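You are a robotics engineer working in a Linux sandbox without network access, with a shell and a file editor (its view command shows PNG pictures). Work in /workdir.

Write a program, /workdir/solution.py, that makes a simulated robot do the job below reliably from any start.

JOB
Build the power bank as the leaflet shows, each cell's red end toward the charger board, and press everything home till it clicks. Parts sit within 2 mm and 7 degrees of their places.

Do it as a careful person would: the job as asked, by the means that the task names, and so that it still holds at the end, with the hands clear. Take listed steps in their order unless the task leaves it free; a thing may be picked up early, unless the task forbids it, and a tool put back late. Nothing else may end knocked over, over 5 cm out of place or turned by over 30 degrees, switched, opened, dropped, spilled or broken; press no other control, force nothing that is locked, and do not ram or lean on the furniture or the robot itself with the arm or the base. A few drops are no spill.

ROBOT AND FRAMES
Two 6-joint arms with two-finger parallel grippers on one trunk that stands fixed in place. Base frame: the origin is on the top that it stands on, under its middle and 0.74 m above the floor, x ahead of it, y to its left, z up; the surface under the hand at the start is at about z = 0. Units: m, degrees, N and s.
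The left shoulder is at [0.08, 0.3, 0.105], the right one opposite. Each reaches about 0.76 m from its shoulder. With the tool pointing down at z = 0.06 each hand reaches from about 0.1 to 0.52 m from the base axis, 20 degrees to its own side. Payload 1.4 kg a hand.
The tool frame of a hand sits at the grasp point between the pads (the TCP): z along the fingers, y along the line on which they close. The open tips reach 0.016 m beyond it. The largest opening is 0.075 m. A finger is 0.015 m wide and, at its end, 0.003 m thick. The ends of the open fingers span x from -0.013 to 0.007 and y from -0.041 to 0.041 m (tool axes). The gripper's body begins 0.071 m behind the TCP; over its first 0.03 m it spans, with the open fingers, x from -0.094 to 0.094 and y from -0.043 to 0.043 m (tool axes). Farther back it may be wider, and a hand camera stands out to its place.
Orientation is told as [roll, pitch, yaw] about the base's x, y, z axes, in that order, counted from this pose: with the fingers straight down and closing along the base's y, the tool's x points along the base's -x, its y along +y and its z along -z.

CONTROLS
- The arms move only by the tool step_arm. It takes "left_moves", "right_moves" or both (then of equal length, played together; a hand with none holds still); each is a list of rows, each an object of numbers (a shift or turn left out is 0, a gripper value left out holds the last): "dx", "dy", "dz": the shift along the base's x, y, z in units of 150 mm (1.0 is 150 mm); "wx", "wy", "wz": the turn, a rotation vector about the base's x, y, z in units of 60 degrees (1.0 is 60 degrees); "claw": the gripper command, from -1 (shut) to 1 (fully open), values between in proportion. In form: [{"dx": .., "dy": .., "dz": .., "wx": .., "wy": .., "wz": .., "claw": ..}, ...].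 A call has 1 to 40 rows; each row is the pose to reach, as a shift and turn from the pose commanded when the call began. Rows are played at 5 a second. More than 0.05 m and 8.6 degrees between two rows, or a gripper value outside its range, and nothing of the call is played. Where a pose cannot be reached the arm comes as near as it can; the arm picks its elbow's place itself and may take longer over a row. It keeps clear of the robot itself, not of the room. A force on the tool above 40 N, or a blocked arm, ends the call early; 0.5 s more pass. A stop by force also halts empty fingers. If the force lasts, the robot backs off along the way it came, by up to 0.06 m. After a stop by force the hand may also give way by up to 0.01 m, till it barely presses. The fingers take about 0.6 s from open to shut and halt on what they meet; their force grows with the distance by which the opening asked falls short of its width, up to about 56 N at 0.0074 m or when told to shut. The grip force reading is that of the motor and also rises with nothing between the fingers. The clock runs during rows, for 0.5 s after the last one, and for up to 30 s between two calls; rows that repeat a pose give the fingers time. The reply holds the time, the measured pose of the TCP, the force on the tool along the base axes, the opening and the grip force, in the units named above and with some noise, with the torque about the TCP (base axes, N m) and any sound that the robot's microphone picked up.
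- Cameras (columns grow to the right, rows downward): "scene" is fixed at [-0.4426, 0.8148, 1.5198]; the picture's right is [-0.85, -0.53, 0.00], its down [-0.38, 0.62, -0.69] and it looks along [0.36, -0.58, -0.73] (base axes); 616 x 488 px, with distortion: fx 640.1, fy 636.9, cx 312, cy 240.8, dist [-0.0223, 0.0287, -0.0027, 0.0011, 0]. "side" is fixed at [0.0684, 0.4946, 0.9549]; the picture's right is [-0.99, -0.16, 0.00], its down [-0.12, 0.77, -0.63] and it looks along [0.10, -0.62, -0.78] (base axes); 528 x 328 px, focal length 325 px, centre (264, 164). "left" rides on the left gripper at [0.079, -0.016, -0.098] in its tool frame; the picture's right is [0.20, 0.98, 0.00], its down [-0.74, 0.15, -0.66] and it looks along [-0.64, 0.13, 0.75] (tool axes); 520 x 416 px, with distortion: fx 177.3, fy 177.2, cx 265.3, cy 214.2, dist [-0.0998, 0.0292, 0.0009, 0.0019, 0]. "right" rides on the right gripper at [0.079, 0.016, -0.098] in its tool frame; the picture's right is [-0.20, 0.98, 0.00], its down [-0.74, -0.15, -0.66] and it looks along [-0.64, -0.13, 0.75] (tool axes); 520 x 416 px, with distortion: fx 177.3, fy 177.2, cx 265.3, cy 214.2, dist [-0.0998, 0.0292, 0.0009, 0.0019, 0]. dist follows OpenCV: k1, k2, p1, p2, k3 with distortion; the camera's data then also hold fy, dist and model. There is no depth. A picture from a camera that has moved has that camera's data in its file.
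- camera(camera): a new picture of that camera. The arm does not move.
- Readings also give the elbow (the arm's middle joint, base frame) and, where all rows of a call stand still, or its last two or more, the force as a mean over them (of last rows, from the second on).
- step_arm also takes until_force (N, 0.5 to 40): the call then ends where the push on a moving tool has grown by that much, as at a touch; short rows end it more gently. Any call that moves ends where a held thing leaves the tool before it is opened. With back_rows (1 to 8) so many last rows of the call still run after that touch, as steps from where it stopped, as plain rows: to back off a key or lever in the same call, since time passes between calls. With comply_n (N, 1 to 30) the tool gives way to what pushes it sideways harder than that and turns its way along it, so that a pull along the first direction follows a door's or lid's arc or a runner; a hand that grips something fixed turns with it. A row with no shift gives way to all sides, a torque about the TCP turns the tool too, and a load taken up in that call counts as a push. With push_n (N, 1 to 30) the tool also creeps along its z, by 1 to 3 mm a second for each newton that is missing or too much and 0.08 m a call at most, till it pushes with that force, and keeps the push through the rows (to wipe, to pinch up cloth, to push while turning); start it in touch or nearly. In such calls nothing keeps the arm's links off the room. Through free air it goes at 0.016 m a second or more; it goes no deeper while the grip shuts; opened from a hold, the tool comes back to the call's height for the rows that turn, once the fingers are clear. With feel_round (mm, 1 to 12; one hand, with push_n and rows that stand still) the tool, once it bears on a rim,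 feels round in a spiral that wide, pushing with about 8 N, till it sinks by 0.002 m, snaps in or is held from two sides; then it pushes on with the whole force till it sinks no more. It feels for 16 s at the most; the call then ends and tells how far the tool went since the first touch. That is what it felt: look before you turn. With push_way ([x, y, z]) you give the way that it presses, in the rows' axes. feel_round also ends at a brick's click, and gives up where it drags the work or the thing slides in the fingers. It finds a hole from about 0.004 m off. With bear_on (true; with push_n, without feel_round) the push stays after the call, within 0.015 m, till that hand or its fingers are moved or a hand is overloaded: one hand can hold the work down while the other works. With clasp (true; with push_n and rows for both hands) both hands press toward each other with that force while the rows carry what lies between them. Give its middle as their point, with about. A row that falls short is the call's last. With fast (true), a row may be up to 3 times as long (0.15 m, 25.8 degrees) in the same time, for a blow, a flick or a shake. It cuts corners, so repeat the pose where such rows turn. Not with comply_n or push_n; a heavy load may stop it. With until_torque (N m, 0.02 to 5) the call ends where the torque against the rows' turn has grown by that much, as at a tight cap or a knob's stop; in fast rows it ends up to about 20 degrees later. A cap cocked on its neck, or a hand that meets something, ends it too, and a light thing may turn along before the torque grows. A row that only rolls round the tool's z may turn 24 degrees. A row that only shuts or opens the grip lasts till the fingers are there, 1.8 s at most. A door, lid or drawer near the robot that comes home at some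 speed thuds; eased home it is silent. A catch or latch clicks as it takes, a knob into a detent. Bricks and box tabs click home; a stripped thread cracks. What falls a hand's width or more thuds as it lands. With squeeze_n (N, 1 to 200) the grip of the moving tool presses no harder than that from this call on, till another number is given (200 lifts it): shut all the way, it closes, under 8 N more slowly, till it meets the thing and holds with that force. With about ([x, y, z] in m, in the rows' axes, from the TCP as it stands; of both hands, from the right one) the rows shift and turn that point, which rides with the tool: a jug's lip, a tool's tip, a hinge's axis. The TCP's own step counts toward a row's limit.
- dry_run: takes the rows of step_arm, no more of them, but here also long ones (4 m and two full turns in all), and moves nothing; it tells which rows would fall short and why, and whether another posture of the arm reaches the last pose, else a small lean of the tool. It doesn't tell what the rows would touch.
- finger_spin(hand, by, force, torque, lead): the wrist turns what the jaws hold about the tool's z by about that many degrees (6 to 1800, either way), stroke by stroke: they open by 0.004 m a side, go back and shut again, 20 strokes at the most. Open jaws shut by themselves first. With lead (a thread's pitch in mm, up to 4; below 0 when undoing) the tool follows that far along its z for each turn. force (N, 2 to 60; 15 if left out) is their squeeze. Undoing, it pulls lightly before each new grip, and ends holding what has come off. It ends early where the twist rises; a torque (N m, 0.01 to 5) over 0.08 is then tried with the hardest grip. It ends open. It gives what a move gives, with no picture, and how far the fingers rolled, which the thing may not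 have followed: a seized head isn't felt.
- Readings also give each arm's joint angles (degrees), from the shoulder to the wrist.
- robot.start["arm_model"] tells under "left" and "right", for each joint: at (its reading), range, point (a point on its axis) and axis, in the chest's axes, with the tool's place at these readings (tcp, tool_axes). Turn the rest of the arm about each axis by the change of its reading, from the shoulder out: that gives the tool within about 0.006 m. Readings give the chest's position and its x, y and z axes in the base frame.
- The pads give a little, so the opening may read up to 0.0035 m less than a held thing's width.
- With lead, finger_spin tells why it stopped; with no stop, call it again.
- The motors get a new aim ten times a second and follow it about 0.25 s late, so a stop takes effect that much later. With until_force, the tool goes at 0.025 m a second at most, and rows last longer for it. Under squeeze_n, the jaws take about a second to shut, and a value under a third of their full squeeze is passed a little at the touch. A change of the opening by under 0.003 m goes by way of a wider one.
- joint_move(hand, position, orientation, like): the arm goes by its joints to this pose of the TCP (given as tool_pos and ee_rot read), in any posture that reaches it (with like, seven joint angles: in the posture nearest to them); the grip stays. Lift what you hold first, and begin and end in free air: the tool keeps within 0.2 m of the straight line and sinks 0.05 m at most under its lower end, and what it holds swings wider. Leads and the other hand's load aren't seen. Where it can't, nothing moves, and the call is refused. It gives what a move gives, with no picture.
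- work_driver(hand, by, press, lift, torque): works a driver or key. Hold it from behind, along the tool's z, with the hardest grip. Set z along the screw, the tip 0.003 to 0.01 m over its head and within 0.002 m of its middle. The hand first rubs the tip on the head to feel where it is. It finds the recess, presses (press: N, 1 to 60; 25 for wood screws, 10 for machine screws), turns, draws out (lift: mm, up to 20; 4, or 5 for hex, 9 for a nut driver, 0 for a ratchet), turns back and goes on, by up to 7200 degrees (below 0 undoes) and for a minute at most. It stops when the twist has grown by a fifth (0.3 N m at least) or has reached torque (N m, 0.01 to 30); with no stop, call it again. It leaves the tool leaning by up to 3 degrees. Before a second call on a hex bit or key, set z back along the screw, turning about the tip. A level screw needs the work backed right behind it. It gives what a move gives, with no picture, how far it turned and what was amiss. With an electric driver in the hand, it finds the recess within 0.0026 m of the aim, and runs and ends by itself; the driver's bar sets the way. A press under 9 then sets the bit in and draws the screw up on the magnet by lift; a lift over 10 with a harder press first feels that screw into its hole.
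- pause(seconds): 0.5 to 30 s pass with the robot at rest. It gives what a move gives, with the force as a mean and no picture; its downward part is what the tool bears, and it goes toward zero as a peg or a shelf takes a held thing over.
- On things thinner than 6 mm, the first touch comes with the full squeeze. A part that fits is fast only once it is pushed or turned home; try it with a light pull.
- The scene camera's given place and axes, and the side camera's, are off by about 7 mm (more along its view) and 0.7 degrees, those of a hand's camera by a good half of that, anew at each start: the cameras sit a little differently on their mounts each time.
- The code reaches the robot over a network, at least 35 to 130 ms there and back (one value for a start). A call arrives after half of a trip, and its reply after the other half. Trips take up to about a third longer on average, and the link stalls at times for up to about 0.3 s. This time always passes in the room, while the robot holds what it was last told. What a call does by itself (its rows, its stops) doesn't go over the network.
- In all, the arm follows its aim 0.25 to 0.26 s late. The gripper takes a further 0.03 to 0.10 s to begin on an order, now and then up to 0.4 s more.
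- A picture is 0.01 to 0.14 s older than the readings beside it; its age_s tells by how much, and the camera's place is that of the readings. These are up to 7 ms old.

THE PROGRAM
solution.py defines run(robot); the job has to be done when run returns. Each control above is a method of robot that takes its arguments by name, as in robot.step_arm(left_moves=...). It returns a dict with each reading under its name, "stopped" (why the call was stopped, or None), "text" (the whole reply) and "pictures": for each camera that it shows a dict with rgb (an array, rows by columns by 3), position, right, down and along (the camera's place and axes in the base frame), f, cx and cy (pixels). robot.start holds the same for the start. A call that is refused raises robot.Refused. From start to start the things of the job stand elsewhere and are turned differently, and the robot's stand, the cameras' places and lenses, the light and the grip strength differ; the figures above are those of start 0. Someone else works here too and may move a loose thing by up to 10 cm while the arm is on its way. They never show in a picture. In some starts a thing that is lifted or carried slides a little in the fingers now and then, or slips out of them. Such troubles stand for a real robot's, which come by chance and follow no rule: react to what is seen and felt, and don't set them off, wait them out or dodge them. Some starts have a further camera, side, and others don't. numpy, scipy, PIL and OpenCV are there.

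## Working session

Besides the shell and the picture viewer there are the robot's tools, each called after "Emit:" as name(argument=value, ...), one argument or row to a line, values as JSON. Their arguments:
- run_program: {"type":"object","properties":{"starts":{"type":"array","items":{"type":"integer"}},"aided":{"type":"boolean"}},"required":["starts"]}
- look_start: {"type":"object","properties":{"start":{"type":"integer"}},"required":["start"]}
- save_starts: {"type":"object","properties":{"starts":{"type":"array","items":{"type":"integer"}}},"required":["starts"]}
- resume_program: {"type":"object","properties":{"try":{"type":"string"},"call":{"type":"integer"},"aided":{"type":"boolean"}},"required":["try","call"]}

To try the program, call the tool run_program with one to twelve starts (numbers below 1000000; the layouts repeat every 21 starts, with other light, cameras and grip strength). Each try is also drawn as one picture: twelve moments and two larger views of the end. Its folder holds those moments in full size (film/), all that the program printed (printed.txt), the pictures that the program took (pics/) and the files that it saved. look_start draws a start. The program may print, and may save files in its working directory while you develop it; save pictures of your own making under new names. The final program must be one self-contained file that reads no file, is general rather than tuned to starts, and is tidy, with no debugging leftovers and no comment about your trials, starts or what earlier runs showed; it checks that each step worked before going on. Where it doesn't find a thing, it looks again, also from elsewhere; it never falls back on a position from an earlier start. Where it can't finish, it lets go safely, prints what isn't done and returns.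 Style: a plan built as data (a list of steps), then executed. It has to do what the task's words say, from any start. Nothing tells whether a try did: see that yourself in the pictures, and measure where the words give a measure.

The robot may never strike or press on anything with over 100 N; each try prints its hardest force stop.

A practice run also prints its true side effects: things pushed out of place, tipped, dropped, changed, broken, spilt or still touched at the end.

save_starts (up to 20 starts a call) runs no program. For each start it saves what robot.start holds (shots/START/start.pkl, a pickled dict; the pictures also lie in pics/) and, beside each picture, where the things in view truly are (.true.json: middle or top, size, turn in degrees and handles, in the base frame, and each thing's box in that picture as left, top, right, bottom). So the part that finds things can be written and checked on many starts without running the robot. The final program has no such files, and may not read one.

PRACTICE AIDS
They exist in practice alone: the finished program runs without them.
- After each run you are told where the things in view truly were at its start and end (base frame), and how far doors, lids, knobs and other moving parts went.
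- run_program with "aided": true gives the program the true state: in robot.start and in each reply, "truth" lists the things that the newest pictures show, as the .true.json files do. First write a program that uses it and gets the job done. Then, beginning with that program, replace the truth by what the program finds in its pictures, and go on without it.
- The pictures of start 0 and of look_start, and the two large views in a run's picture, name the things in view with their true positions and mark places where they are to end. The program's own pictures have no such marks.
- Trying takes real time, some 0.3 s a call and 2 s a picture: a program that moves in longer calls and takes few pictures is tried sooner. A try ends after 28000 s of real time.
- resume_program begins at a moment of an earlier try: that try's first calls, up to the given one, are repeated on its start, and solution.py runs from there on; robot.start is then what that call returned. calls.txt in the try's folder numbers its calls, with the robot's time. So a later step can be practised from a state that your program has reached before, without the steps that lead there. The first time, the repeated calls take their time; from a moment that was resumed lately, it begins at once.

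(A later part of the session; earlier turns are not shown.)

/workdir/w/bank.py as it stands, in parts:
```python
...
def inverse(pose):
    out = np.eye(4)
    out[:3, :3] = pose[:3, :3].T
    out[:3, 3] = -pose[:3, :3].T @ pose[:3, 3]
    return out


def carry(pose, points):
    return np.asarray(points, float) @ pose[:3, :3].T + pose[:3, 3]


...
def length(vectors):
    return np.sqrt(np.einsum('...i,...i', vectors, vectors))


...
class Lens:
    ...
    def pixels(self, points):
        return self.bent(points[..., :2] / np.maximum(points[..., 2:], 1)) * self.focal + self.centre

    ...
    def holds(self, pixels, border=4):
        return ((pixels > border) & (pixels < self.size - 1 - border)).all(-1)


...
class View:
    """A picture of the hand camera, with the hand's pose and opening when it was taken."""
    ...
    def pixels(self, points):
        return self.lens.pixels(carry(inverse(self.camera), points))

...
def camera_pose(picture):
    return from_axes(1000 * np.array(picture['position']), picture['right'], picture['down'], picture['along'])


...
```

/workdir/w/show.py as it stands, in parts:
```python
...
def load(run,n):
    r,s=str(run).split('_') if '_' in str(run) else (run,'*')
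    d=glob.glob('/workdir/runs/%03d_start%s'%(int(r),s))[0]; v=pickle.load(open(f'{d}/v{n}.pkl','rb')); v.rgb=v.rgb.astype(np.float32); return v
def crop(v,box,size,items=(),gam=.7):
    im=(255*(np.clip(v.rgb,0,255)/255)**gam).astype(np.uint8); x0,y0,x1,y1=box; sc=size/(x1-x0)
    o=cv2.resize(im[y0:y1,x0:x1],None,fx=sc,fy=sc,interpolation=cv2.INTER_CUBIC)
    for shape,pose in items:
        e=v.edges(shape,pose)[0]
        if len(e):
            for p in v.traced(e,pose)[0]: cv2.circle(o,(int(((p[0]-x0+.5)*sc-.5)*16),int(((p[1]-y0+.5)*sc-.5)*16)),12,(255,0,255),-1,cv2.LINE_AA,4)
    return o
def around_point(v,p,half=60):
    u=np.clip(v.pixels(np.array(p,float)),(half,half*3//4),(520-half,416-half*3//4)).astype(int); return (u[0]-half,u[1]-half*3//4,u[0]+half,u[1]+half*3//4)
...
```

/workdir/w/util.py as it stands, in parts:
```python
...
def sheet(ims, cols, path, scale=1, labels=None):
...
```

Emit:
run_program(
  starts=[126,127,128,129,130,131,132,133,134,135,136,137],
)

```text
start 126: the program ran to its end; ended at 550 s after 383 calls; force stops 0; side effects: none; picture: runs/048_start126/film.png
truly, at the start (base frame, m): white bank shell middle [0.074, -0.51, 0.012], turned -72.0 degrees; red contact strip middle [0.348, -0.13, 0.014], turned 0.0 degrees; yellow contact strip middle [0.394, -0.13, 0.014], turned 0.0 degrees; black contact strip middle [0.44, -0.13, 0.014], turned 0.0 degrees; charger board middle [0.262, -0.105, 0.018], turned -90.0 degrees; level display middle [0.151, -0.166, 0.008], turned -163.0 degrees; blue button cap middle [0.545, -0.113, 0.008], turned -172.0 degrees; round green cell middle [0.27, -0.403, 0.009], turned 147.0 degrees; round green cell middle [0.206, -0.309, 0.009], turned 144.0 degrees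; round green cell middle [0.383, -0.472, 0.014], turned 108.0 degrees; round green cell middle [0.276, -0.266, 0.009], turned -79.0 degrees; round green cell middle [0.189, -0.379, 0.009], turned 141.0 degrees; round green cell middle [0.504, -0.622, 0.009], turned 11.0 degrees; orange cell strap middle [0.2, -0.623, 0.013], turned -89.0 degrees; orange cell strap middle [0.3, -0.621, 0.013], turned -89.0 degrees; blue bank lid middle [0.394, -0.313, 0.019], turned -89.0 degrees
truly, at the end (base frame, m): white bank shell middle [0.072, -0.526, 0.012], turned -15.0 degrees; red contact strip middle [0.348, -0.13, 0.014], turned 0.0 degrees; yellow contact strip middle [0.394, -0.13, 0.014], turned 0.0 degrees; black contact strip middle [0.44, -0.13, 0.014], turned 0.0 degrees; charger board middle [0.001, -0.507, 0.013], turned -15.0 degrees; level display middle [0.151, -0.166, 0.008], turned -163.0 degrees; blue button cap middle [0.605, -0.124, 0.008], turned -169.0 degrees; round green cell middle [0.27, -0.403, 0.009], turned 147.0 degrees; round green cell middle [0.206, -0.309, 0.009], turned 144.0 degrees; round green cell middle [0.383, -0.472, 0.014], turned 108.0 degrees; round green cell middle [0.276, -0.266, 0.009], turned -79.0 degrees; round green cell middle [0.189, -0.379, 0.009], turned 141.0 degrees; round green cell middle [0.504, -0.622, 0.009], turned 11.0 degrees; orange cell strap middle [0.3, -0.621, 0.013], turned -89.0 degrees; blue bank lid middle [0.394, -0.313, 0.019], turned -89.0 degrees; teal back cover middle [0.42, 0.24, 0.018], turned -90.0 degrees
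charger board: in place
button cap: the cap has moved
button cap: no cap is to be seen within reach
button cap: no cap is to be seen within reach
button cap: no cap is to be seen within reach
Stopped: the button cap could not be put in. Not done: button cap, display, red strip, yellow strip, black strip, middle cell of the first row, right cell of the first row, left cell of the first row, middle cell of the second row, right cell of the second row, left cell of the second row, first strap, second strap, lid.

start 127: the program ran to its end; ended at 1143 s after 779 calls; force stops 0; side effects: none; picture: runs/048_start127/film.png
truly, at the start (base frame, m): white bank shell middle [0.216, -0.326, 0.012], turned -2.0 degrees; red contact strip middle [0.348, -0.13, 0.014], turned 0.0 degrees; yellow contact strip middle [0.394, -0.13, 0.014], turned 0.0 degrees; black contact strip middle [0.44, -0.13, 0.014], turned 0.0 degrees; charger board middle [0.262, -0.105, 0.018], turned -90.0 degrees; level display middle [0.323, -0.06, 0.008], turned -97.0 degrees; blue button cap middle [0.125, -0.176, 0.008], turned 156.0 degrees; round green cell middle [0.093, -0.445, 0.009], turned 35.0 degrees; round green cell middle [0.334, -0.675, 0.009], turned 170.0 degrees; round green cell middle [0.19, -0.415, 0.009], turned -48.0 degrees; round green cell middle [0.396, -0.519, 0.014], turned 27.0 degrees; round green cell middle [0.459, -0.478, 0.014], turned 165.0 degrees; round green cell middle [0.493, -0.558, 0.009], turned -94.0 degrees; orange cell strap middle [0.313, -0.614, 0.013], turned -92.0 degrees; orange cell strap middle [0.413, -0.618, 0.013], turned -92.0 degrees; blue bank lid middle [0.405, -0.315, 0.019], turned -98.0 degrees
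truly, at the end (base frame, m): white bank shell middle [0.238, -0.302, 0.012], turned -75.0 degrees; red contact strip middle [0.223, -0.248, 0.012], turned -75.0 degrees; yellow contact strip middle [0.241, -0.316, 0.012], turned -74.0 degrees; black contact strip middle [0.259, -0.383, 0.012], turned -75.0 degrees; charger board middle [0.218, -0.231, 0.013], turned -75.0 degrees; level display middle [0.221, -0.23, 0.017], turned -75.0 degrees; blue button cap middle [0.209, -0.239, 0.02], turned 127.0 degrees; round green cell middle [0.253, -0.276, 0.013], turned -75.0 degrees; round green cell middle [0.211, -0.288, 0.013], turned -75.0 degrees; round green cell middle [0.229, -0.355, 0.013], turned -75.0 degrees; round green cell middle [0.272, -0.344, 0.013], turned -75.0 degrees; round green cell middle [0.25, -0.35, 0.013], turned -75.0 degrees; orange cell strap middle [0.232, -0.282, 0.021], turned -74.0 degrees; orange cell strap middle [0.25, -0.35, 0.021], turned -76.0 degrees; blue bank lid middle [0.238, -0.302, 0.024], turned -75.0 degrees; teal back cover middle [0.42, 0.24, 0.018], turned -90.0 degrees
charger board: in place
button cap: in place
display: in place
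red strip: in place
yellow strip: in place
black strip: in place
middle cell of the first row: in place
right cell of the first row: in place
left cell of the first row: in place
middle cell of the second row: in place
right cell of the second row: in place
left cell of the second row: in place
first strap: in place
second strap: in place
lid: in place

start 128: the program ran to its end; ended at 1238 s after 823 calls; force stops 0; side effects: none; picture: runs/048_start128/film.png
truly, at the start (base frame, m): white bank shell middle [0.247, -0.271, 0.012], turned -89.0 degrees; red contact strip middle [0.253, -0.044, 0.014], turned 1.0 degrees; yellow contact strip middle [0.299, -0.043, 0.014], turned 1.0 degrees; black contact strip middle [0.345, -0.043, 0.014], turned 1.0 degrees; charger board middle [0.166, -0.021, 0.018], turned -89.0 degrees; level display middle [0.415, -0.142, 0.008], turned 178.0 degrees; blue button cap middle [0.082, -0.074, 0.008], turned 166.0 degrees; round green cell middle [0.118, -0.192, 0.009], turned -61.0 degrees; round green cell middle [0.214, -0.45, 0.015], turned -151.0 degrees; round green cell middle [0.496, -0.564, 0.009], turned -113.0 degrees; round green cell middle [0.28, -0.455, 0.014], turned -91.0 degrees; round green cell middle [0.215, -0.631, 0.009], turned -155.0 degrees; round green cell middle [0.076, -0.574, 0.009], turned -35.0 degrees; orange cell strap middle [0.186, -0.57, 0.013], turned -87.0 degrees; orange cell strap middle [0.286, -0.564, 0.013], turned -87.0 degrees; blue bank lid middle [0.361, -0.284, 0.019], turned -91.0 degrees
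truly, at the end (base frame, m): white bank shell middle [0.244, -0.263, 0.012], turned -88.0 degrees; red contact strip middle [0.241, -0.207, 0.012], turned -88.0 degrees; yellow contact strip middle [0.245, -0.277, 0.012], turned -88.0 degrees; black contact strip middle [0.247, -0.347, 0.012], turned -88.0 degrees; charger board middle [0.24, -0.19, 0.013], turned -87.0 degrees; level display middle [0.243, -0.19, 0.017], turned 92.0 degrees; blue button cap middle [0.229, -0.196, 0.02], turned 180.0 degrees; round green cell middle [0.243, -0.242, 0.013], turned -88.0 degrees; round green cell middle [0.221, -0.243, 0.013], turned -87.0 degrees; round green cell middle [0.224, -0.313, 0.013], turned -88.0 degrees; orange cell strap middle [0.246, -0.312, 0.021], turned -88.0 degrees; orange cell strap middle [0.243, -0.242, 0.021], turned -87.0 degrees; blue bank lid middle [0.244, -0.263, 0.024], turned -88.0 degrees; teal back cover middle [0.37, 0.29, 0.018], turned -90.0 degrees; blue parts rest middle [0.37, 0.29, 0.01], turned -90.0 degrees; phone leaflet middle [0.569, 0.29, 0.133], turned -90.0 degrees
charger board: in place
button cap: in place
display: in place
red strip: in place
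yellow strip: in place
black strip: in place
middle cell of the first row: in place
right cell of the first row: in place
left cell of the first row: in place
middle cell of the second row: in place
right cell of the second row: in place
left cell of the second row: in place
first strap: in place
second strap: in place
lid: in place

start 129: the program ran to its end; ended at 1140 s after 764 calls; force stops 0; side effects: none; picture: runs/048_start129/film.png
truly, at the start (base frame, m): white bank shell middle [0.277, -0.269, 0.012], turned -93.0 degrees; red contact strip middle [0.372, -0.088, 0.014], turned -3.0 degrees; yellow contact strip middle [0.418, -0.09, 0.014], turned -3.0 degrees; black contact strip middle [0.464, -0.092, 0.014], turned -3.0 degrees; charger board middle [0.287, -0.058, 0.018], turned -93.0 degrees; level display middle [0.171, -0.196, 0.008], turned -69.0 degrees; blue button cap middle [0.487, -0.37, 0.008], turned -4.0 degrees; round green cell middle [0.094, -0.557, 0.009], turned 144.0 degrees; round green cell middle [0.13, -0.381, 0.009], turned 90.0 degrees; round green cell middle [0.353, -0.549, 0.014], turned -155.0 degrees; round green cell middle [0.416, -0.503, 0.014], turned -7.0 degrees; round green cell middle [0.188, -0.672, 0.009], turned 12.0 degrees; round green cell middle [0.435, -0.622, 0.009], turned 137.0 degrees; orange cell strap middle [0.257, -0.611, 0.013], turned -93.0 degrees; orange cell strap middle [0.357, -0.616, 0.013], turned -93.0 degrees; blue bank lid middle [0.413, -0.32, 0.019], turned -83.0 degrees
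truly, at the end (base frame, m): white bank shell middle [0.275, -0.265, 0.012], turned -93.0 degrees; red contact strip middle [0.279, -0.209, 0.012], turned -93.0 degrees; yellow contact strip middle [0.275, -0.279, 0.012], turned -93.0 degrees; black contact strip middle [0.27, -0.349, 0.012], turned -94.0 degrees; charger board middle [0.28, -0.192, 0.013], turned -93.0 degrees; level display middle [0.283, -0.192, 0.017], turned -93.0 degrees; round green cell middle [0.25, -0.313, 0.013], turned -93.0 degrees; round green cell middle [0.277, -0.244, 0.013], turned -94.0 degrees; round green cell middle [0.299, -0.246, 0.013], turned -93.0 degrees; round green cell middle [0.255, -0.243, 0.013], turned -93.0 degrees; round green cell middle [0.294, -0.316, 0.013], turned -93.0 degrees; round green cell middle [0.272, -0.314, 0.013], turned -93.0 degrees; orange cell strap middle [0.277, -0.244, 0.021], turned -93.0 degrees; orange cell strap middle [0.272, -0.314, 0.021], turned -94.0 degrees; blue bank lid middle [0.275, -0.265, 0.024], turned -93.0 degrees; teal back cover middle [0.42, 0.24, 0.018], turned -90.0 degrees
charger board: in place
button cap: in place
display: in place
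red strip: in place
yellow strip: in place
black strip: in place
middle cell of the first row: in place
right cell of the first row: in place
left cell of the first row: in place
middle cell of the second row: in place
right cell of the second row: in place
left cell of the second row: in place
first strap: in place
second strap: in place
lid: in place

start 130: the program ran to its end; ended at 1211 s after 801 calls; force stops 0; side effects: none; picture: runs/048_start130/film.png
truly, at the start (base frame, m): white bank shell middle [0.28, -0.32, 0.012], turned -90.0 degrees; red contact strip middle [0.32, -0.115, 0.014], turned -3.0 degrees; yellow contact strip middle [0.366, -0.117, 0.014], turned -3.0 degrees; black contact strip middle [0.412, -0.12, 0.014], turned -3.0 degrees; charger board middle [0.236, -0.086, 0.018], turned -93.0 degrees; level display middle [0.145, -0.237, 0.008], turned -154.0 degrees; round green cell middle [0.346, -0.541, 0.014], turned -59.0 degrees; round green cell middle [0.15, -0.597, 0.009], turned -33.0 degrees; round green cell middle [0.139, -0.423, 0.009], turned -158.0 degrees; round green cell middle [0.142, -0.504, 0.009], turned -101.0 degrees; round green cell middle [0.456, -0.628, 0.009], turned 88.0 degrees; round green cell middle [0.426, -0.537, 0.014], turned 130.0 degrees; orange cell strap middle [0.271, -0.62, 0.013], turned -93.0 degrees; orange cell strap middle [0.371, -0.626, 0.013], turned -93.0 degrees; blue bank lid middle [0.373, -0.343, 0.019], turned -91.0 degrees; teal back cover middle [0.42, 0.24, 0.018], turned -90.0 degrees
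truly, at the end (base frame, m): white bank shell middle [0.277, -0.311, 0.012], turned -89.0 degrees; charger board middle [0.276, -0.237, 0.013], turned -89.0 degrees; level display middle [0.279, -0.237, 0.017], turned 91.0 degrees; blue button cap middle [0.264, -0.243, 0.02], turned -18.0 degrees; round green cell middle [0.299, -0.289, 0.013], turned -89.0 degrees; round green cell middle [0.301, -0.359, 0.013], turned -89.0 degrees; round green cell middle [0.257, -0.361, 0.013], turned -89.0 degrees; blue bank lid middle [0.277, -0.311, 0.024], turned -89.0 degrees; teal back cover middle [0.42, 0.24, 0.018], turned -90.0 degrees; blue parts rest middle [0.42, 0.24, 0.01], turned -90.0 degrees; open handset middle [0.29, 0.24, 0.014], turned -90.0 degrees; blue parts rest middle [0.34, 0.425, 0.007], turned -90.0 degrees; black parts rest middle [0.312, -0.115, 0.007], turned -93.0 degrees; phone leaflet middle [0.619, 0.24, 0.133], turned -90.0 degrees; coin motor middle [0.42, 0.085, 0.015], turned -90.0 degrees; black loudspeaker middle [0.338, 0.085, 0.013], turned -90.0 degrees
charger board: in place
button cap: in place
display: in place
red strip: in place
yellow strip: in place
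black strip: in place
middle cell of the first row: in place
right cell of the first row: in place
left cell of the first row: in place
middle cell of the second row: in place
right cell of the second row: in place
left cell of the second row: in place
first strap: in place
second strap: in place
lid: in place

start 131: the program ran to its end; ended at 1333 s after 886 calls; force stops 0; side effects: none; picture: runs/048_start131/film.png
truly, at the start (base frame, m): white bank shell middle [0.293, -0.294, 0.012], turned -91.0 degrees; red contact strip middle [0.385, -0.104, 0.014], turned 11.0 degrees; yellow contact strip middle [0.43, -0.095, 0.014], turned 11.0 degrees; black contact strip middle [0.475, -0.086, 0.014], turned 11.0 degrees; charger board middle [0.296, -0.096, 0.018], turned -79.0 degrees; level display middle [0.138, -0.313, 0.008], turned -127.0 degrees; blue button cap middle [0.483, -0.305, 0.008], turned 37.0 degrees; round green cell middle [0.192, -0.414, 0.009], turned 164.0 degrees; round green cell middle [0.383, -0.485, 0.014], turned -81.0 degrees; round green cell middle [0.095, -0.458, 0.009], turned 130.0 degrees; round green cell middle [0.179, -0.251, 0.009], turned -123.0 degrees; round green cell middle [0.27, -0.7, 0.009], turned -165.0 degrees; round green cell middle [0.479, -0.605, 0.009], turned 91.0 degrees; orange cell strap middle [0.17, -0.617, 0.013], turned -101.0 degrees; orange cell strap middle [0.268, -0.635, 0.013], turned -101.0 degrees; blue bank lid middle [0.407, -0.325, 0.019], turned -98.0 degrees
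truly, at the end (base frame, m): white bank shell middle [0.292, -0.296, 0.012], turned -90.0 degrees; red contact strip middle [0.293, -0.239, 0.012], turned -90.0 degrees; yellow contact strip middle [0.292, -0.309, 0.012], turned -90.0 degrees; black contact strip middle [0.292, -0.379, 0.012], turned -90.0 degrees; charger board middle [0.293, -0.222, 0.013], turned -90.0 degrees; level display middle [0.296, -0.222, 0.017], turned -91.0 degrees; blue button cap middle [0.281, -0.228, 0.02], turned 49.0 degrees; round green cell middle [0.315, -0.275, 0.013], turned -90.0 degrees; round green cell middle [0.271, -0.274, 0.013], turned -90.0 degrees; round green cell middle [0.292, -0.345, 0.013], turned -90.0 degrees; round green cell middle [0.27, -0.344, 0.013], turned -90.0 degrees; blue bank lid middle [0.292, -0.296, 0.024], turned -90.0 degrees; teal back cover middle [0.42, 0.24, 0.018], turned -90.0 degrees; blue parts rest middle [0.42, 0.24, 0.01], turned -90.0 degrees; open handset middle [0.29, 0.24, 0.014], turned -90.0 degrees; blue parts rest middle [0.34, 0.425, 0.007], turned -90.0 degrees
charger board: in place
button cap: the cap does not go in
button cap: the cap does not go in
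button cap: in place
display: in place
red strip: in place
yellow strip: in place
black strip: in place
middle cell of the first row: in place
right cell of the first row: in place
left cell of the first row: in place
middle cell of the second row: stopped in row 8 (right hand): the held thing left the tool; the commanded pose is now the measured one
middle cell of the second row: a pose is out of reach
middle cell of the second row: in place
right cell of the second row: in place
left cell of the second row: in place
first strap: in place
second strap: in place
lid: in place

start 132: the program ran to its end; ended at 1455 s after 1017 calls; force stops 0; side effects: none; picture: runs/048_start132/film.png
truly, at the start (base frame, m): white bank shell middle [0.241, -0.18, 0.012], turned -157.0 degrees; red contact strip middle [0.348, -0.03, 0.014], turned 0.0 degrees; yellow contact strip middle [0.394, -0.03, 0.014], turned 0.0 degrees; black contact strip middle [0.44, -0.03, 0.014], turned 0.0 degrees; charger board middle [0.262, -0.005, 0.018], turned -90.0 degrees; level display middle [0.185, -0.275, 0.008], turned -110.0 degrees; blue button cap middle [0.168, 0.02, 0.008], turned -20.0 degrees; round green cell middle [0.23, -0.316, 0.009], turned 7.0 degrees; round green cell middle [0.265, -0.276, 0.009], turned -175.0 degrees; round green cell middle [0.378, -0.584, 0.009], turned 136.0 degrees; round green cell middle [0.287, -0.411, 0.016], turned -73.0 degrees; round green cell middle [0.4, -0.41, 0.014], turned 90.0 degrees; round green cell middle [0.5, -0.466, 0.009], turned 52.0 degrees; orange cell strap middle [0.182, -0.525, 0.013], turned -99.0 degrees; orange cell strap middle [0.281, -0.54, 0.013], turned -99.0 degrees; blue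 bank lid middle [0.405, -0.207, 0.019], turned -92.0 degrees
truly, at the end (base frame, m): white bank shell middle [0.209, -0.162, 0.012], turned 164.0 degrees; red contact strip middle [0.262, -0.178, 0.012], turned -16.0 degrees; yellow contact strip middle [0.195, -0.158, 0.012], turned -16.0 degrees; black contact strip middle [0.128, -0.138, 0.012], turned 164.0 degrees; charger board middle [0.279, -0.183, 0.013], turned 163.0 degrees; level display middle [0.278, -0.186, 0.017], turned -17.0 degrees; blue button cap middle [0.277, -0.17, 0.02], turned -50.0 degrees; round green cell middle [0.229, -0.168, 0.013], turned 163.0 degrees; round green cell middle [0.235, -0.147, 0.013], turned 163.0 degrees; round green cell middle [0.155, -0.169, 0.013], turned 163.0 degrees; round green cell middle [0.222, -0.189, 0.013], turned 164.0 degrees; round green cell middle [0.162, -0.148, 0.013], turned 163.0 degrees; round green cell middle [0.168, -0.127, 0.013], turned 163.0 degrees; orange cell strap middle [0.229, -0.168, 0.021], turned -17.0 degrees; orange cell strap middle [0.277, -0.556, 0.01], turned -104.0 degrees; blue bank lid middle [0.405, -0.207, 0.019], turned -92.0 degrees
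charger board: in place
button cap: in place
display: in place
red strip: in place
yellow strip: in place
black strip: in place
middle cell of the first row: in place
right cell of the first row: in place
left cell of the first row: in place
middle cell of the second row: in place
right cell of the second row: in place
left cell of the second row: stopped in row 13 (right hand): the held thing left the tool; the commanded pose is now the measured one
left cell of the second row: in place
first strap: in place
second strap: the grip on the strap failed
second strap: no strap is to be seen within reach
second strap: the grip on the strap failed
second strap: no strap is to be seen within reach
second strap: no strap is to be seen within reach
Stopped: the second strap could not be put in. Not done: second strap, lid.

start 133: the program ran to its end; ended at 2030 s after 1277 calls; force stops 0; side effects: none; picture: runs/048_start133/film.png
truly, at the start (base frame, m): white bank shell middle [0.248, -0.208, 0.012], turned 88.0 degrees; red contact strip middle [0.385, -0.02, 0.014], turned 8.0 degrees; yellow contact strip middle [0.43, -0.013, 0.014], turned 8.0 degrees; black contact strip middle [0.476, -0.007, 0.014], turned 8.0 degrees; charger board middle [0.296, -0.007, 0.018], turned -82.0 degrees; level display middle [0.087, -0.16, 0.008], turned -175.0 degrees; blue button cap middle [0.417, -0.348, 0.004], turned -4.0 degrees; round green cell middle [0.133, -0.229, 0.009], turned 94.0 degrees; round green cell middle [0.151, -0.39, 0.009], turned -132.0 degrees; round green cell middle [0.133, -0.478, 0.009], turned -15.0 degrees; round green cell middle [0.274, -0.323, 0.009], turned -38.0 degrees; round green cell middle [0.497,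 -0.189, 0.009], turned 91.0 degrees; round green cell middle [0.505, -0.422, 0.009], turned 122.0 degrees; orange cell strap middle [0.313, -0.562, 0.013], turned -81.0 degrees; orange cell strap middle [0.412, -0.547, 0.013], turned -81.0 degrees; blue bank lid middle [0.397, -0.222, 0.019], turned -91.0 degrees
truly, at the end (base frame, m): white bank shell middle [0.179, -0.04, 0.012], turned 75.0 degrees; red contact strip middle [0.164, -0.093, 0.012], turned -105.0 degrees; yellow contact strip middle [0.182, -0.026, 0.012], turned -105.0 degrees; black contact strip middle [0.202, 0.042, 0.012], turned -105.0 degrees; charger board middle [0.16, -0.11, 0.013], turned 75.0 degrees; level display middle [0.157, -0.11, 0.017], turned 75.0 degrees; blue button cap middle [0.172, -0.108, 0.02], turned -52.0 degrees; round green cell middle [0.195, -0.066, 0.013], turned 75.0 degrees; round green cell middle [0.213, 0.002, 0.013], turned 75.0 degrees; round green cell middle [0.152, -0.054, 0.013], turned 74.0 degrees; round green cell middle [0.192, 0.008, 0.013], turned 74.0 degrees; round green cell middle [0.174, -0.06, 0.013], turned 75.0 degrees; round green cell middle [0.171, 0.014, 0.013], turned 74.0 degrees; blue bank lid middle [0.179, -0.04, 0.024], turned 75.0 degrees; teal back cover middle [0.42, 0.34, 0.018], turned -90.0 degrees; blue parts rest middle [0.42, 0.34, 0.01], turned -90.0 degrees
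charger board: in place
button cap: in place
display: in place
red strip: in place
yellow strip: in place
black strip: the shell has moved
black strip: in place
middle cell of the first row: the cell has moved
middle cell of the first row: in place
right cell of the first row: in place
left cell of the first row: in place
middle cell of the second row: in place
right cell of the second row: stopped in row 9 (right hand): the held thing left the tool; the commanded pose is now the measured one
right cell of the second row: in place
left cell of the second row: in place
first strap: in place
second strap: in place
lid: stopped in row 8 (right hand): the held thing left the tool; the commanded pose is now the measured one
lid: in place

start 134: the program ran to its end; ended at 1203 s after 824 calls; force stops 0; side effects: none; picture: runs/048_start134/film.png
truly, at the start (base frame, m): white bank shell middle [0.212, -0.358, 0.012], turned -9.0 degrees; red contact strip middle [0.296, -0.083, 0.014], turned -2.0 degrees; yellow contact strip middle [0.342, -0.085, 0.014], turned -2.0 degrees; black contact strip middle [0.387, -0.087, 0.014], turned -2.0 degrees; charger board middle [0.211, -0.054, 0.018], turned -92.0 degrees; level display middle [0.217, -0.216, 0.008], turned -99.0 degrees; blue button cap middle [0.34, -0.271, 0.008], turned 68.0 degrees; round green cell middle [0.276, -0.537, 0.014], turned -51.0 degrees; round green cell middle [0.489, -0.462, 0.009], turned -91.0 degrees; round green cell middle [0.307, -0.454, 0.014], turned 83.0 degrees; round green cell middle [0.362, -0.496, 0.014], turned -92.0 degrees; round green cell middle [0.508, -0.546, 0.009], turned 106.0 degrees; round green cell middle [0.163, -0.465, 0.009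], turned -9.0 degrees; orange cell strap middle [0.216, -0.626, 0.013], turned -102.0 degrees; orange cell strap middle [0.313, -0.647, 0.013], turned -102.0 degrees; blue bank lid middle [0.43, -0.316, 0.019], turned -90.0 degrees
truly, at the end (base frame, m): white bank shell middle [0.244, -0.302, 0.012], turned 60.0 degrees; red contact strip middle [0.216, -0.35, 0.012], turned -120.0 degrees; yellow contact strip middle [0.251, -0.29, 0.012], turned -120.0 degrees; black contact strip middle [0.286, -0.229, 0.012], turned -120.0 degrees; charger board middle [0.207, -0.366, 0.013], turned 59.0 degrees; level display middle [0.205, -0.364, 0.017], turned -121.0 degrees; blue button cap middle [0.22, -0.367, 0.02], turned 79.0 degrees; round green cell middle [0.214, -0.309, 0.013], turned 60.0 degrees; round green cell middle [0.288, -0.271, 0.013], turned 60.0 degrees; round green cell middle [0.269, -0.26, 0.013], turned 60.0 degrees; round green cell middle [0.233, -0.321, 0.013], turned 60.0 degrees; round green cell middle [0.25, -0.249, 0.013], turned 60.0 degrees; round green cell middle [0.253, -0.332, 0.013], turned 60.0 degrees; orange cell strap middle [0.233, -0.321, 0.021], turned -120.0 degrees; orange cell strap middle [0.269, -0.26, 0.021], turned -119.0 degrees; blue bank lid middle [0.244, -0.302, 0.024], turned 60.0 degrees
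charger board: in place
button cap: in place
display: in place
red strip: in place
yellow strip: in place
black strip: in place
middle cell of the first row: in place
right cell of the first row: in place
left cell of the first row: in place
middle cell of the second row: in place
right cell of the second row: in place
left cell of the second row: in place
first strap: in place
second strap: in place
lid: in place

start 135: the program ran to its end; ended at 1319 s after 853 calls; force stops 0; side effects: none; picture: runs/048_start135/film.png
truly, at the start (base frame, m): white bank shell middle [0.242, -0.303, 0.012], turned -4.0 degrees; red contact strip middle [0.348, -0.13, 0.014], turned 0.0 degrees; yellow contact strip middle [0.394, -0.13, 0.014], turned 0.0 degrees; black contact strip middle [0.44, -0.13, 0.014], turned 0.0 degrees; charger board middle [0.262, -0.105, 0.018], turned -90.0 degrees; level display middle [0.125, -0.333, 0.008], turned -65.0 degrees; blue button cap middle [0.35, -0.056, 0.008], turned 86.0 degrees; round green cell middle [0.412, -0.689, 0.009], turned -64.0 degrees; round green cell middle [0.248, -0.232, 0.009], turned -12.0 degrees; round green cell middle [0.117, -0.453, 0.009], turned 20.0 degrees; round green cell middle [0.272, -0.385, 0.009], turned 23.0 degrees; round green cell middle [0.241, -0.418, 0.009], turned -158.0 degrees; round green cell middle [0.322, -0.692, 0.009], turned -158.0 degrees; orange cell strap middle [0.309, -0.612, 0.013], turned -87.0 degrees; orange cell strap middle [0.408, -0.606, 0.013], turned -87.0 degrees; blue bank lid middle [0.413, -0.348, 0.019], turned -89.0 degrees
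truly, at the end (base frame, m): white bank shell middle [0.102, -0.545, 0.012], turned -1.0 degrees; red contact strip middle [0.046, -0.545, 0.012], turned 179.0 degrees; yellow contact strip middle [0.116, -0.546, 0.012], turned 179.0 degrees; black contact strip middle [0.187, -0.546, 0.012], turned 179.0 degrees; charger board middle [0.029, -0.544, 0.013], turned -1.0 degrees; round green cell middle [0.081, -0.545, 0.013], turned -1.0 degrees; round green cell middle [0.151, -0.546, 0.013], turned -1.0 degrees; round green cell middle [0.081, -0.567, 0.013], turned -1.0 degrees; round green cell middle [0.082, -0.523, 0.013], turned -1.0 degrees; round green cell middle [0.151, -0.568, 0.013], turned -1.0 degrees; blue bank lid middle [0.102, -0.545, 0.024], turned -1.0 degrees; teal back cover middle [0.42, 0.24, 0.018], turned -90.0 degrees; blue parts rest middle [0.42, 0.24, 0.01], turned -90.0 degrees; open handset middle [0.29, 0.24, 0.014], turned -90.0 degrees; blue parts rest middle [0.34, 0.425, 0.007], turned -90.0 degrees; black parts rest middle [0.339, -0.13, 0.007], turned -90.0 degrees
charger board: in place
button cap: in place
display: in place
red strip: in place
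yellow strip: in place
black strip: in place
middle cell of the first row: in place
right cell of the first row: in place
left cell of the first row: in place
middle cell of the second row: in place
right cell of the second row: in place
left cell of the second row: in place
first strap: in place
second strap: in place
lid: in place

start 136: the program ran to its end; ended at 1261 s after 853 calls; force stops 0; side effects: none; picture: runs/048_start136/film.png
truly, at the start (base frame, m): white bank shell middle [0.272, -0.325, 0.012], turned -98.0 degrees; red contact strip middle [0.348, -0.13, 0.014], turned 0.0 degrees; yellow contact strip middle [0.394, -0.13, 0.014], turned 0.0 degrees; black contact strip middle [0.44, -0.13, 0.014], turned 0.0 degrees; charger board middle [0.262, -0.105, 0.018], turned -90.0 degrees; level display middle [0.133, -0.277, 0.008], turned -156.0 degrees; blue button cap middle [0.411, -0.05, 0.008], turned -76.0 degrees; round green cell middle [0.177, -0.408, 0.009], turned 60.0 degrees; round green cell middle [0.112, -0.582, 0.009], turned -13.0 degrees; round green cell middle [0.284, -0.207, 0.009], turned 1.0 degrees; round green cell middle [0.474, -0.639, 0.009], turned 179.0 degrees; round green cell middle [0.272, -0.505, 0.015], turned -136.0 degrees; round green cell middle [0.485, -0.329, 0.009], turned -111.0 degrees; orange cell strap middle [0.269, -0.676, 0.013], turned -67.0 degrees; orange cell strap middle [0.361, -0.636, 0.013], turned -67.0 degrees; blue bank lid middle [0.402, -0.313, 0.019], turned -90.0 degrees
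truly, at the end (base frame, m): white bank shell middle [0.264, -0.336, 0.012], turned -95.0 degrees; red contact strip middle [0.269, -0.28, 0.012], turned -95.0 degrees; yellow contact strip middle [0.264, -0.35, 0.012], turned -95.0 degrees; black contact strip middle [0.258, -0.42, 0.012], turned -95.0 degrees; charger board middle [0.27, -0.262, 0.013], turned -94.0 degrees; level display middle [0.273, -0.263, 0.017], turned -94.0 degrees; blue button cap middle [0.258, -0.267, 0.02], turned -78.0 degrees; round green cell middle [0.261, -0.385, 0.013], turned -95.0 degrees; round green cell middle [0.266, -0.315, 0.013], turned -94.0 degrees; round green cell middle [0.283, -0.386, 0.013], turned -94.0 degrees; round green cell middle [0.288, -0.317, 0.013], turned -95.0 degrees; round green cell middle [0.239, -0.383, 0.013], turned -95.0 degrees; blue bank lid middle [0.264, -0.336, 0.024], turned -94.0 degrees; teal back cover middle [0.42, 0.24, 0.018], turned -90.0 degrees; blue parts rest middle [0.42, 0.24, 0.01], turned -90.0 degrees; open handset middle [0.29, 0.24, 0.014], turned -90.0 degrees
charger board: in place
button cap: in place
display: the display or the shell has moved
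display: the display does not go in
display: the display or the shell has moved
display: in place
red strip: in place
yellow strip: in place
black strip: in place
middle cell of the first row: in place
right cell of the first row: in place
left cell of the first row: in place
middle cell of the second row: in place
right cell of the second row: in place
left cell of the second row: in place
first strap: in place
second strap: in place
lid: in place

start 137: the program ran to its end; ended at 1182 s after 784 calls; force stops 0; side effects: none; picture: runs/048_start137/film.png
truly, at the start (base frame, m): white bank shell middle [0.239, -0.223, 0.012], turned -63.0 degrees; red contact strip middle [0.319, -0.026, 0.014], turned 1.0 degrees; yellow contact strip middle [0.365, -0.026, 0.014], turned 1.0 degrees; black contact strip middle [0.411, -0.025, 0.014], turned 1.0 degrees; charger board middle [0.232, -0.003, 0.018], turned -89.0 degrees; level display middle [0.493, -0.225, 0.008], turned -41.0 degrees; blue button cap middle [0.148, -0.24, 0.008], turned -93.0 degrees; round green cell middle [0.346, -0.595, 0.009], turned -136.0 degrees; round green cell middle [0.424, -0.377, 0.014], turned 9.0 degrees; round green cell middle [0.139, -0.559, 0.009], turned 40.0 degrees; round green cell middle [0.337, -0.275, 0.009], turned -86.0 degrees; round green cell middle [0.423, -0.433, 0.014], turned 128.0 degrees; round green cell middle [0.444, -0.543, 0.009], turned -77.0 degrees; orange cell strap middle [0.251, -0.522, 0.013], turned -85.0 degrees; orange cell strap middle [0.35, -0.513, 0.013], turned -85.0 degrees; blue bank lid middle [0.405, -0.23, 0.019], turned -90.0 degrees
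truly, at the end (base frame, m): white bank shell middle [0.235, -0.216, 0.012], turned -62.0 degrees; red contact strip middle [0.209, -0.167, 0.012], turned -62.0 degrees; yellow contact strip middle [0.242, -0.229, 0.012], turned -62.0 degrees; black contact strip middle [0.275, -0.291, 0.012], turned -62.0 degrees; charger board middle [0.201, -0.151, 0.013], turned -62.0 degrees; level display middle [0.204, -0.15, 0.017], turned -62.0 degrees; blue button cap middle [0.193, -0.161, 0.02], turned -40.0 degrees; round green cell middle [0.258, -0.259, 0.013], turned -62.0 degrees; round green cell middle [0.225, -0.197, 0.013], turned -63.0 degrees; round green cell middle [0.277, -0.249, 0.013], turned -62.0 degrees; round green cell middle [0.239, -0.27, 0.013], turned -62.0 degrees; round green cell middle [0.245, -0.187, 0.013], turned -62.0 degrees; orange cell strap middle [0.258, -0.259, 0.021], turned -62.0 degrees; orange cell strap middle [0.225, -0.197, 0.021], turned -63.0 degrees; blue bank lid middle [0.235, -0.216, 0.025], turned -62.0 degrees; teal back cover middle [0.42, 0.34, 0.018], turned -90.0 degrees
charger board: in place
button cap: in place
display: in place
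red strip: in place
yellow strip: in place
black strip: in place
middle cell of the first row: in place
right cell of the first row: in place
left cell of the first row: in place
middle cell of the second row: in place
right cell of the second row: in place
left cell of the second row: the cell has moved
left cell of the second row: in place
first strap: in place
second strap: in place
lid: in place
```

View /workdir/runs/048_start126/film.png

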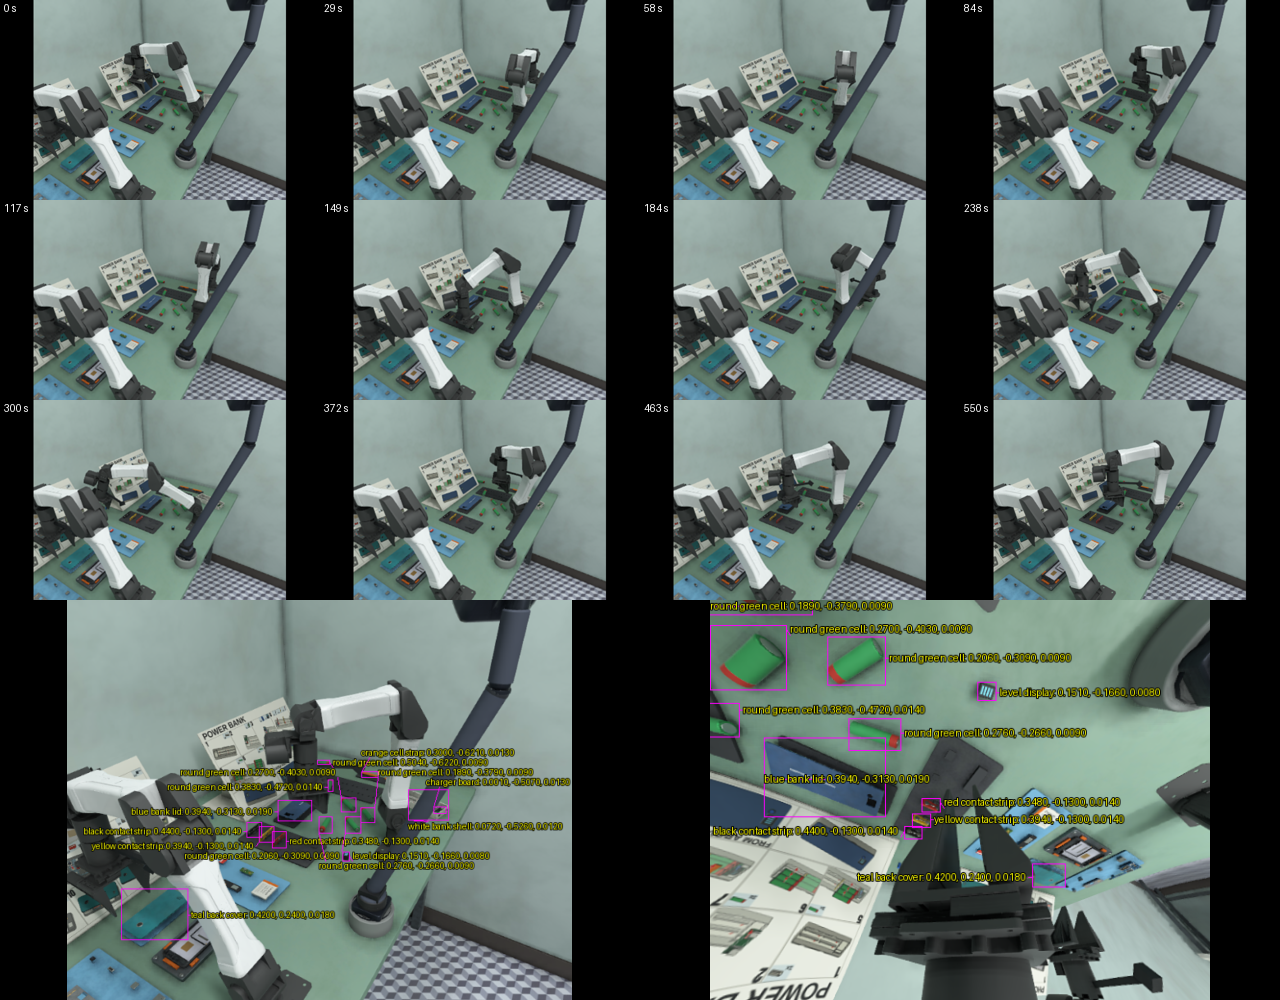

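```bash
cd /workdir; cp solution.py w/sol_048.py; ls runs/048_start132/pics | grep right.png | tail -90 | tr '\n' ' '; cat runs/048_start132/pics/$(ls runs/048_start132/pics | grep right.json | tail -1) | head -c 600; grep -n camera runs/048_start132/calls.txt | tail -90 | awk '{printf "%s:%s ", $1,$2}'
```

```text
589_right.png 592_right.png 595_right.png 599_right.png 602_right.png 615_right.png 618_right.png 625_right.png 635_right.png 638_right.png 640_right.png 643_right.png 650_right.png 653_right.png 662_right.png 665_right.png 674_right.png 684_right.png 687_right.png 690_right.png 693_right.png 699_right.png 702_right.png 712_right.png 715_right.png 727_right.png 735_right.png 742_right.png 745_right.png 748_right.png 751_right.png 758_right.png 770_right.png 774_right.png 777_right.png 780_right.png 787_right.png 795_right.png 799_right.png 801_right.png 806_right.png 809_right.png 818_right.png 821_right.png 828_right.png 836_right.png 839_right.png 843_right.png 846_right.png 848_right.png 850_right.png 853_right.png 862_right.png 865_right.png 872_right.png 880_right.png 883_right.png 886_right.png 890_right.png 893_right.png 896_right.png 899_right.png 902_right.png 905_right.png 908_right.png 911_right.png 914_right.png 917_right.png 920_right.png 923_right.png 926_right.png 929_right.png 934_right.png 937_right.png 940_right.png 943_right.png 946_right.png 949_right.png 957_right.png 967_right.png 970_right.png 973_right.png 976_right.png 979_right.png 982_right.png 985_right.png 988_right.png 991_right.png 994_right.png 997_right.png {"position": [0.3871, -0.1992, 0.202], "right": [0.6756, 0.735, 0.0575], "down": [0.4161, -0.4446, 0.7933], "along": [0.6086, -0.512, -0.6062], "f": 177.3, "cx": 265.3, "cy": 214.2, "fy": 177.2, "dist": [-0.0998, 0.0292, 0.0009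, 0.0019, 0], "model": "radial", "age_s": 0.119}672:672:998.8 679:679:1013.9 686:686:1025.5 689:689:1028.2 692:692:1031.5 695:695:1037.3 702:702:1048.7 714:714:1065.7 717:717:1069.4 720:720:1077.0 723:723:1080.1 730:730:1110.4 738:738:1118.7 741:741:1125.3 743:743:1128.3 748:748:1137.7 751:751:1141.0 760:760:1156.0 763:763:1158.3 770:770:1164.8 778:778:1176.2 781:781:1182.6 784:784:1188.6 787:787:1194.6 789:789:1197.7 791:791:1200.2 794:794:1203.4 803:803:1217.3 806:806:1219.2 813:813:1226.5 821:821:1240.3 824:824:1244.2 827:827:1247.1 830:830:1250.8 833:833:1257.5 836:836:1260.3 839:839:1262.7 842:842:1265.0 845:845:1266.8 848:848:1268.6 851:851:1272.2 854:854:1274.3 857:857:1276.5 860:860:1278.6 863:863:1280.7 866:866:1284.3 869:869:1288.0 874:874:1295.8 877:877:1297.5 880:880:1299.2 883:883:1302.0 886:886:1305.3 889:889:1307.6 896:896:1314.5 906:906:1333.4 909:909:1337.6 912:912:1340.6 915:915:1346.8 918:918:1354.3 921:921:1356.0 924:924:1357.7 927:927:1359.5 930:930:1361.4 933:933:1363.8 936:936:1366.1 939:939:1368.5 942:942:1370.7 945:945:1372.6 948:948:1376.3 951:951:1380.5 957:957:1391.8 960:960:1393.5 963:963:1395.2 966:966:1397.7 969:969:1400.9 972:972:1403.6 975:975:1408.8 978:978:1416.9 981:981:1418.7 984:984:1420.4 987:987:1422.2 990:990:1424.0 993:993:1425.7 996:996:1430.0 999:999:1432.4 1002:1002:1434.5 1005:1005:1436.4 1008:1008:1440.2 1011:1011:1444.2 1017:1017:1455.2 
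```

```bash
cd /workdir/w; cat > pc.py <<'E'
"""pc.py RUN_START x,y,z half from to [max] : crops of the program's own pictures round a point"""
from show import *
import json
r,s=sys.argv[1].split('_'); d='/workdir/runs/%03d_start%s/pics/'%(int(r),s); p=np.array(list(map(float,sys.argv[2].split(',')))); half=int(sys.argv[3]); a,b=map(int,sys.argv[4:6])
ims=[];lab=[]
for f in sorted(glob.glob(d+'*_right.png'),key=lambda f:int(f.split('/')[-1].split('_')[0])):
    n=int(f.split('/')[-1].split('_')[0])
    if not a<=n<=b: continue
    j=json.load(open(f[:-3]+'json')); j['rgb']=cv2.imread(f)[...,::-1].astype(np.float32)
    v=View(j['rgb'],Lens(j),None,np.eye(4),camera_pose(j),75)
    q=carry(inverse(v.camera),p)
    if q[2]>30 and v.lens.holds(v.pixels(p)) and length(q)<(float(sys.argv[7]) if len(sys.argv)>7 else 330):
        ims.append(crop(v,around_point(v,p,half),300)); lab.append('%d d%.0f'%(n,length(q)))
m=int(sys.argv[6]) if len(sys.argv)>6 else 12
print(lab); sheet(ims[:m],4,'/workdir/w/a.png',labels=lab[:m])
E
python pc.py 48_126 590,-122,8 70 140 400 16; cp a.png b.png; python pc.py 48_132 279,-548,10 70 810 960 16 230
```

```text
['175 d191', '178 d211', '186 d172', '195 d189', '199 d244', '202 d223', '206 d178', '209 d229', '216 d314', '238 d309', '299 d198', '302 d187', '305 d179', '333 d286', '358 d180', '361 d230', '374 d318', '377 d246']
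['818 d214', '821 d216', '862 d155', '865 d197', '872 d149', '880 d172', '883 d165', '886 d177', '890 d203', '911 d216', '943 d173', '946 d165', '949 d177', '957 d144']
```

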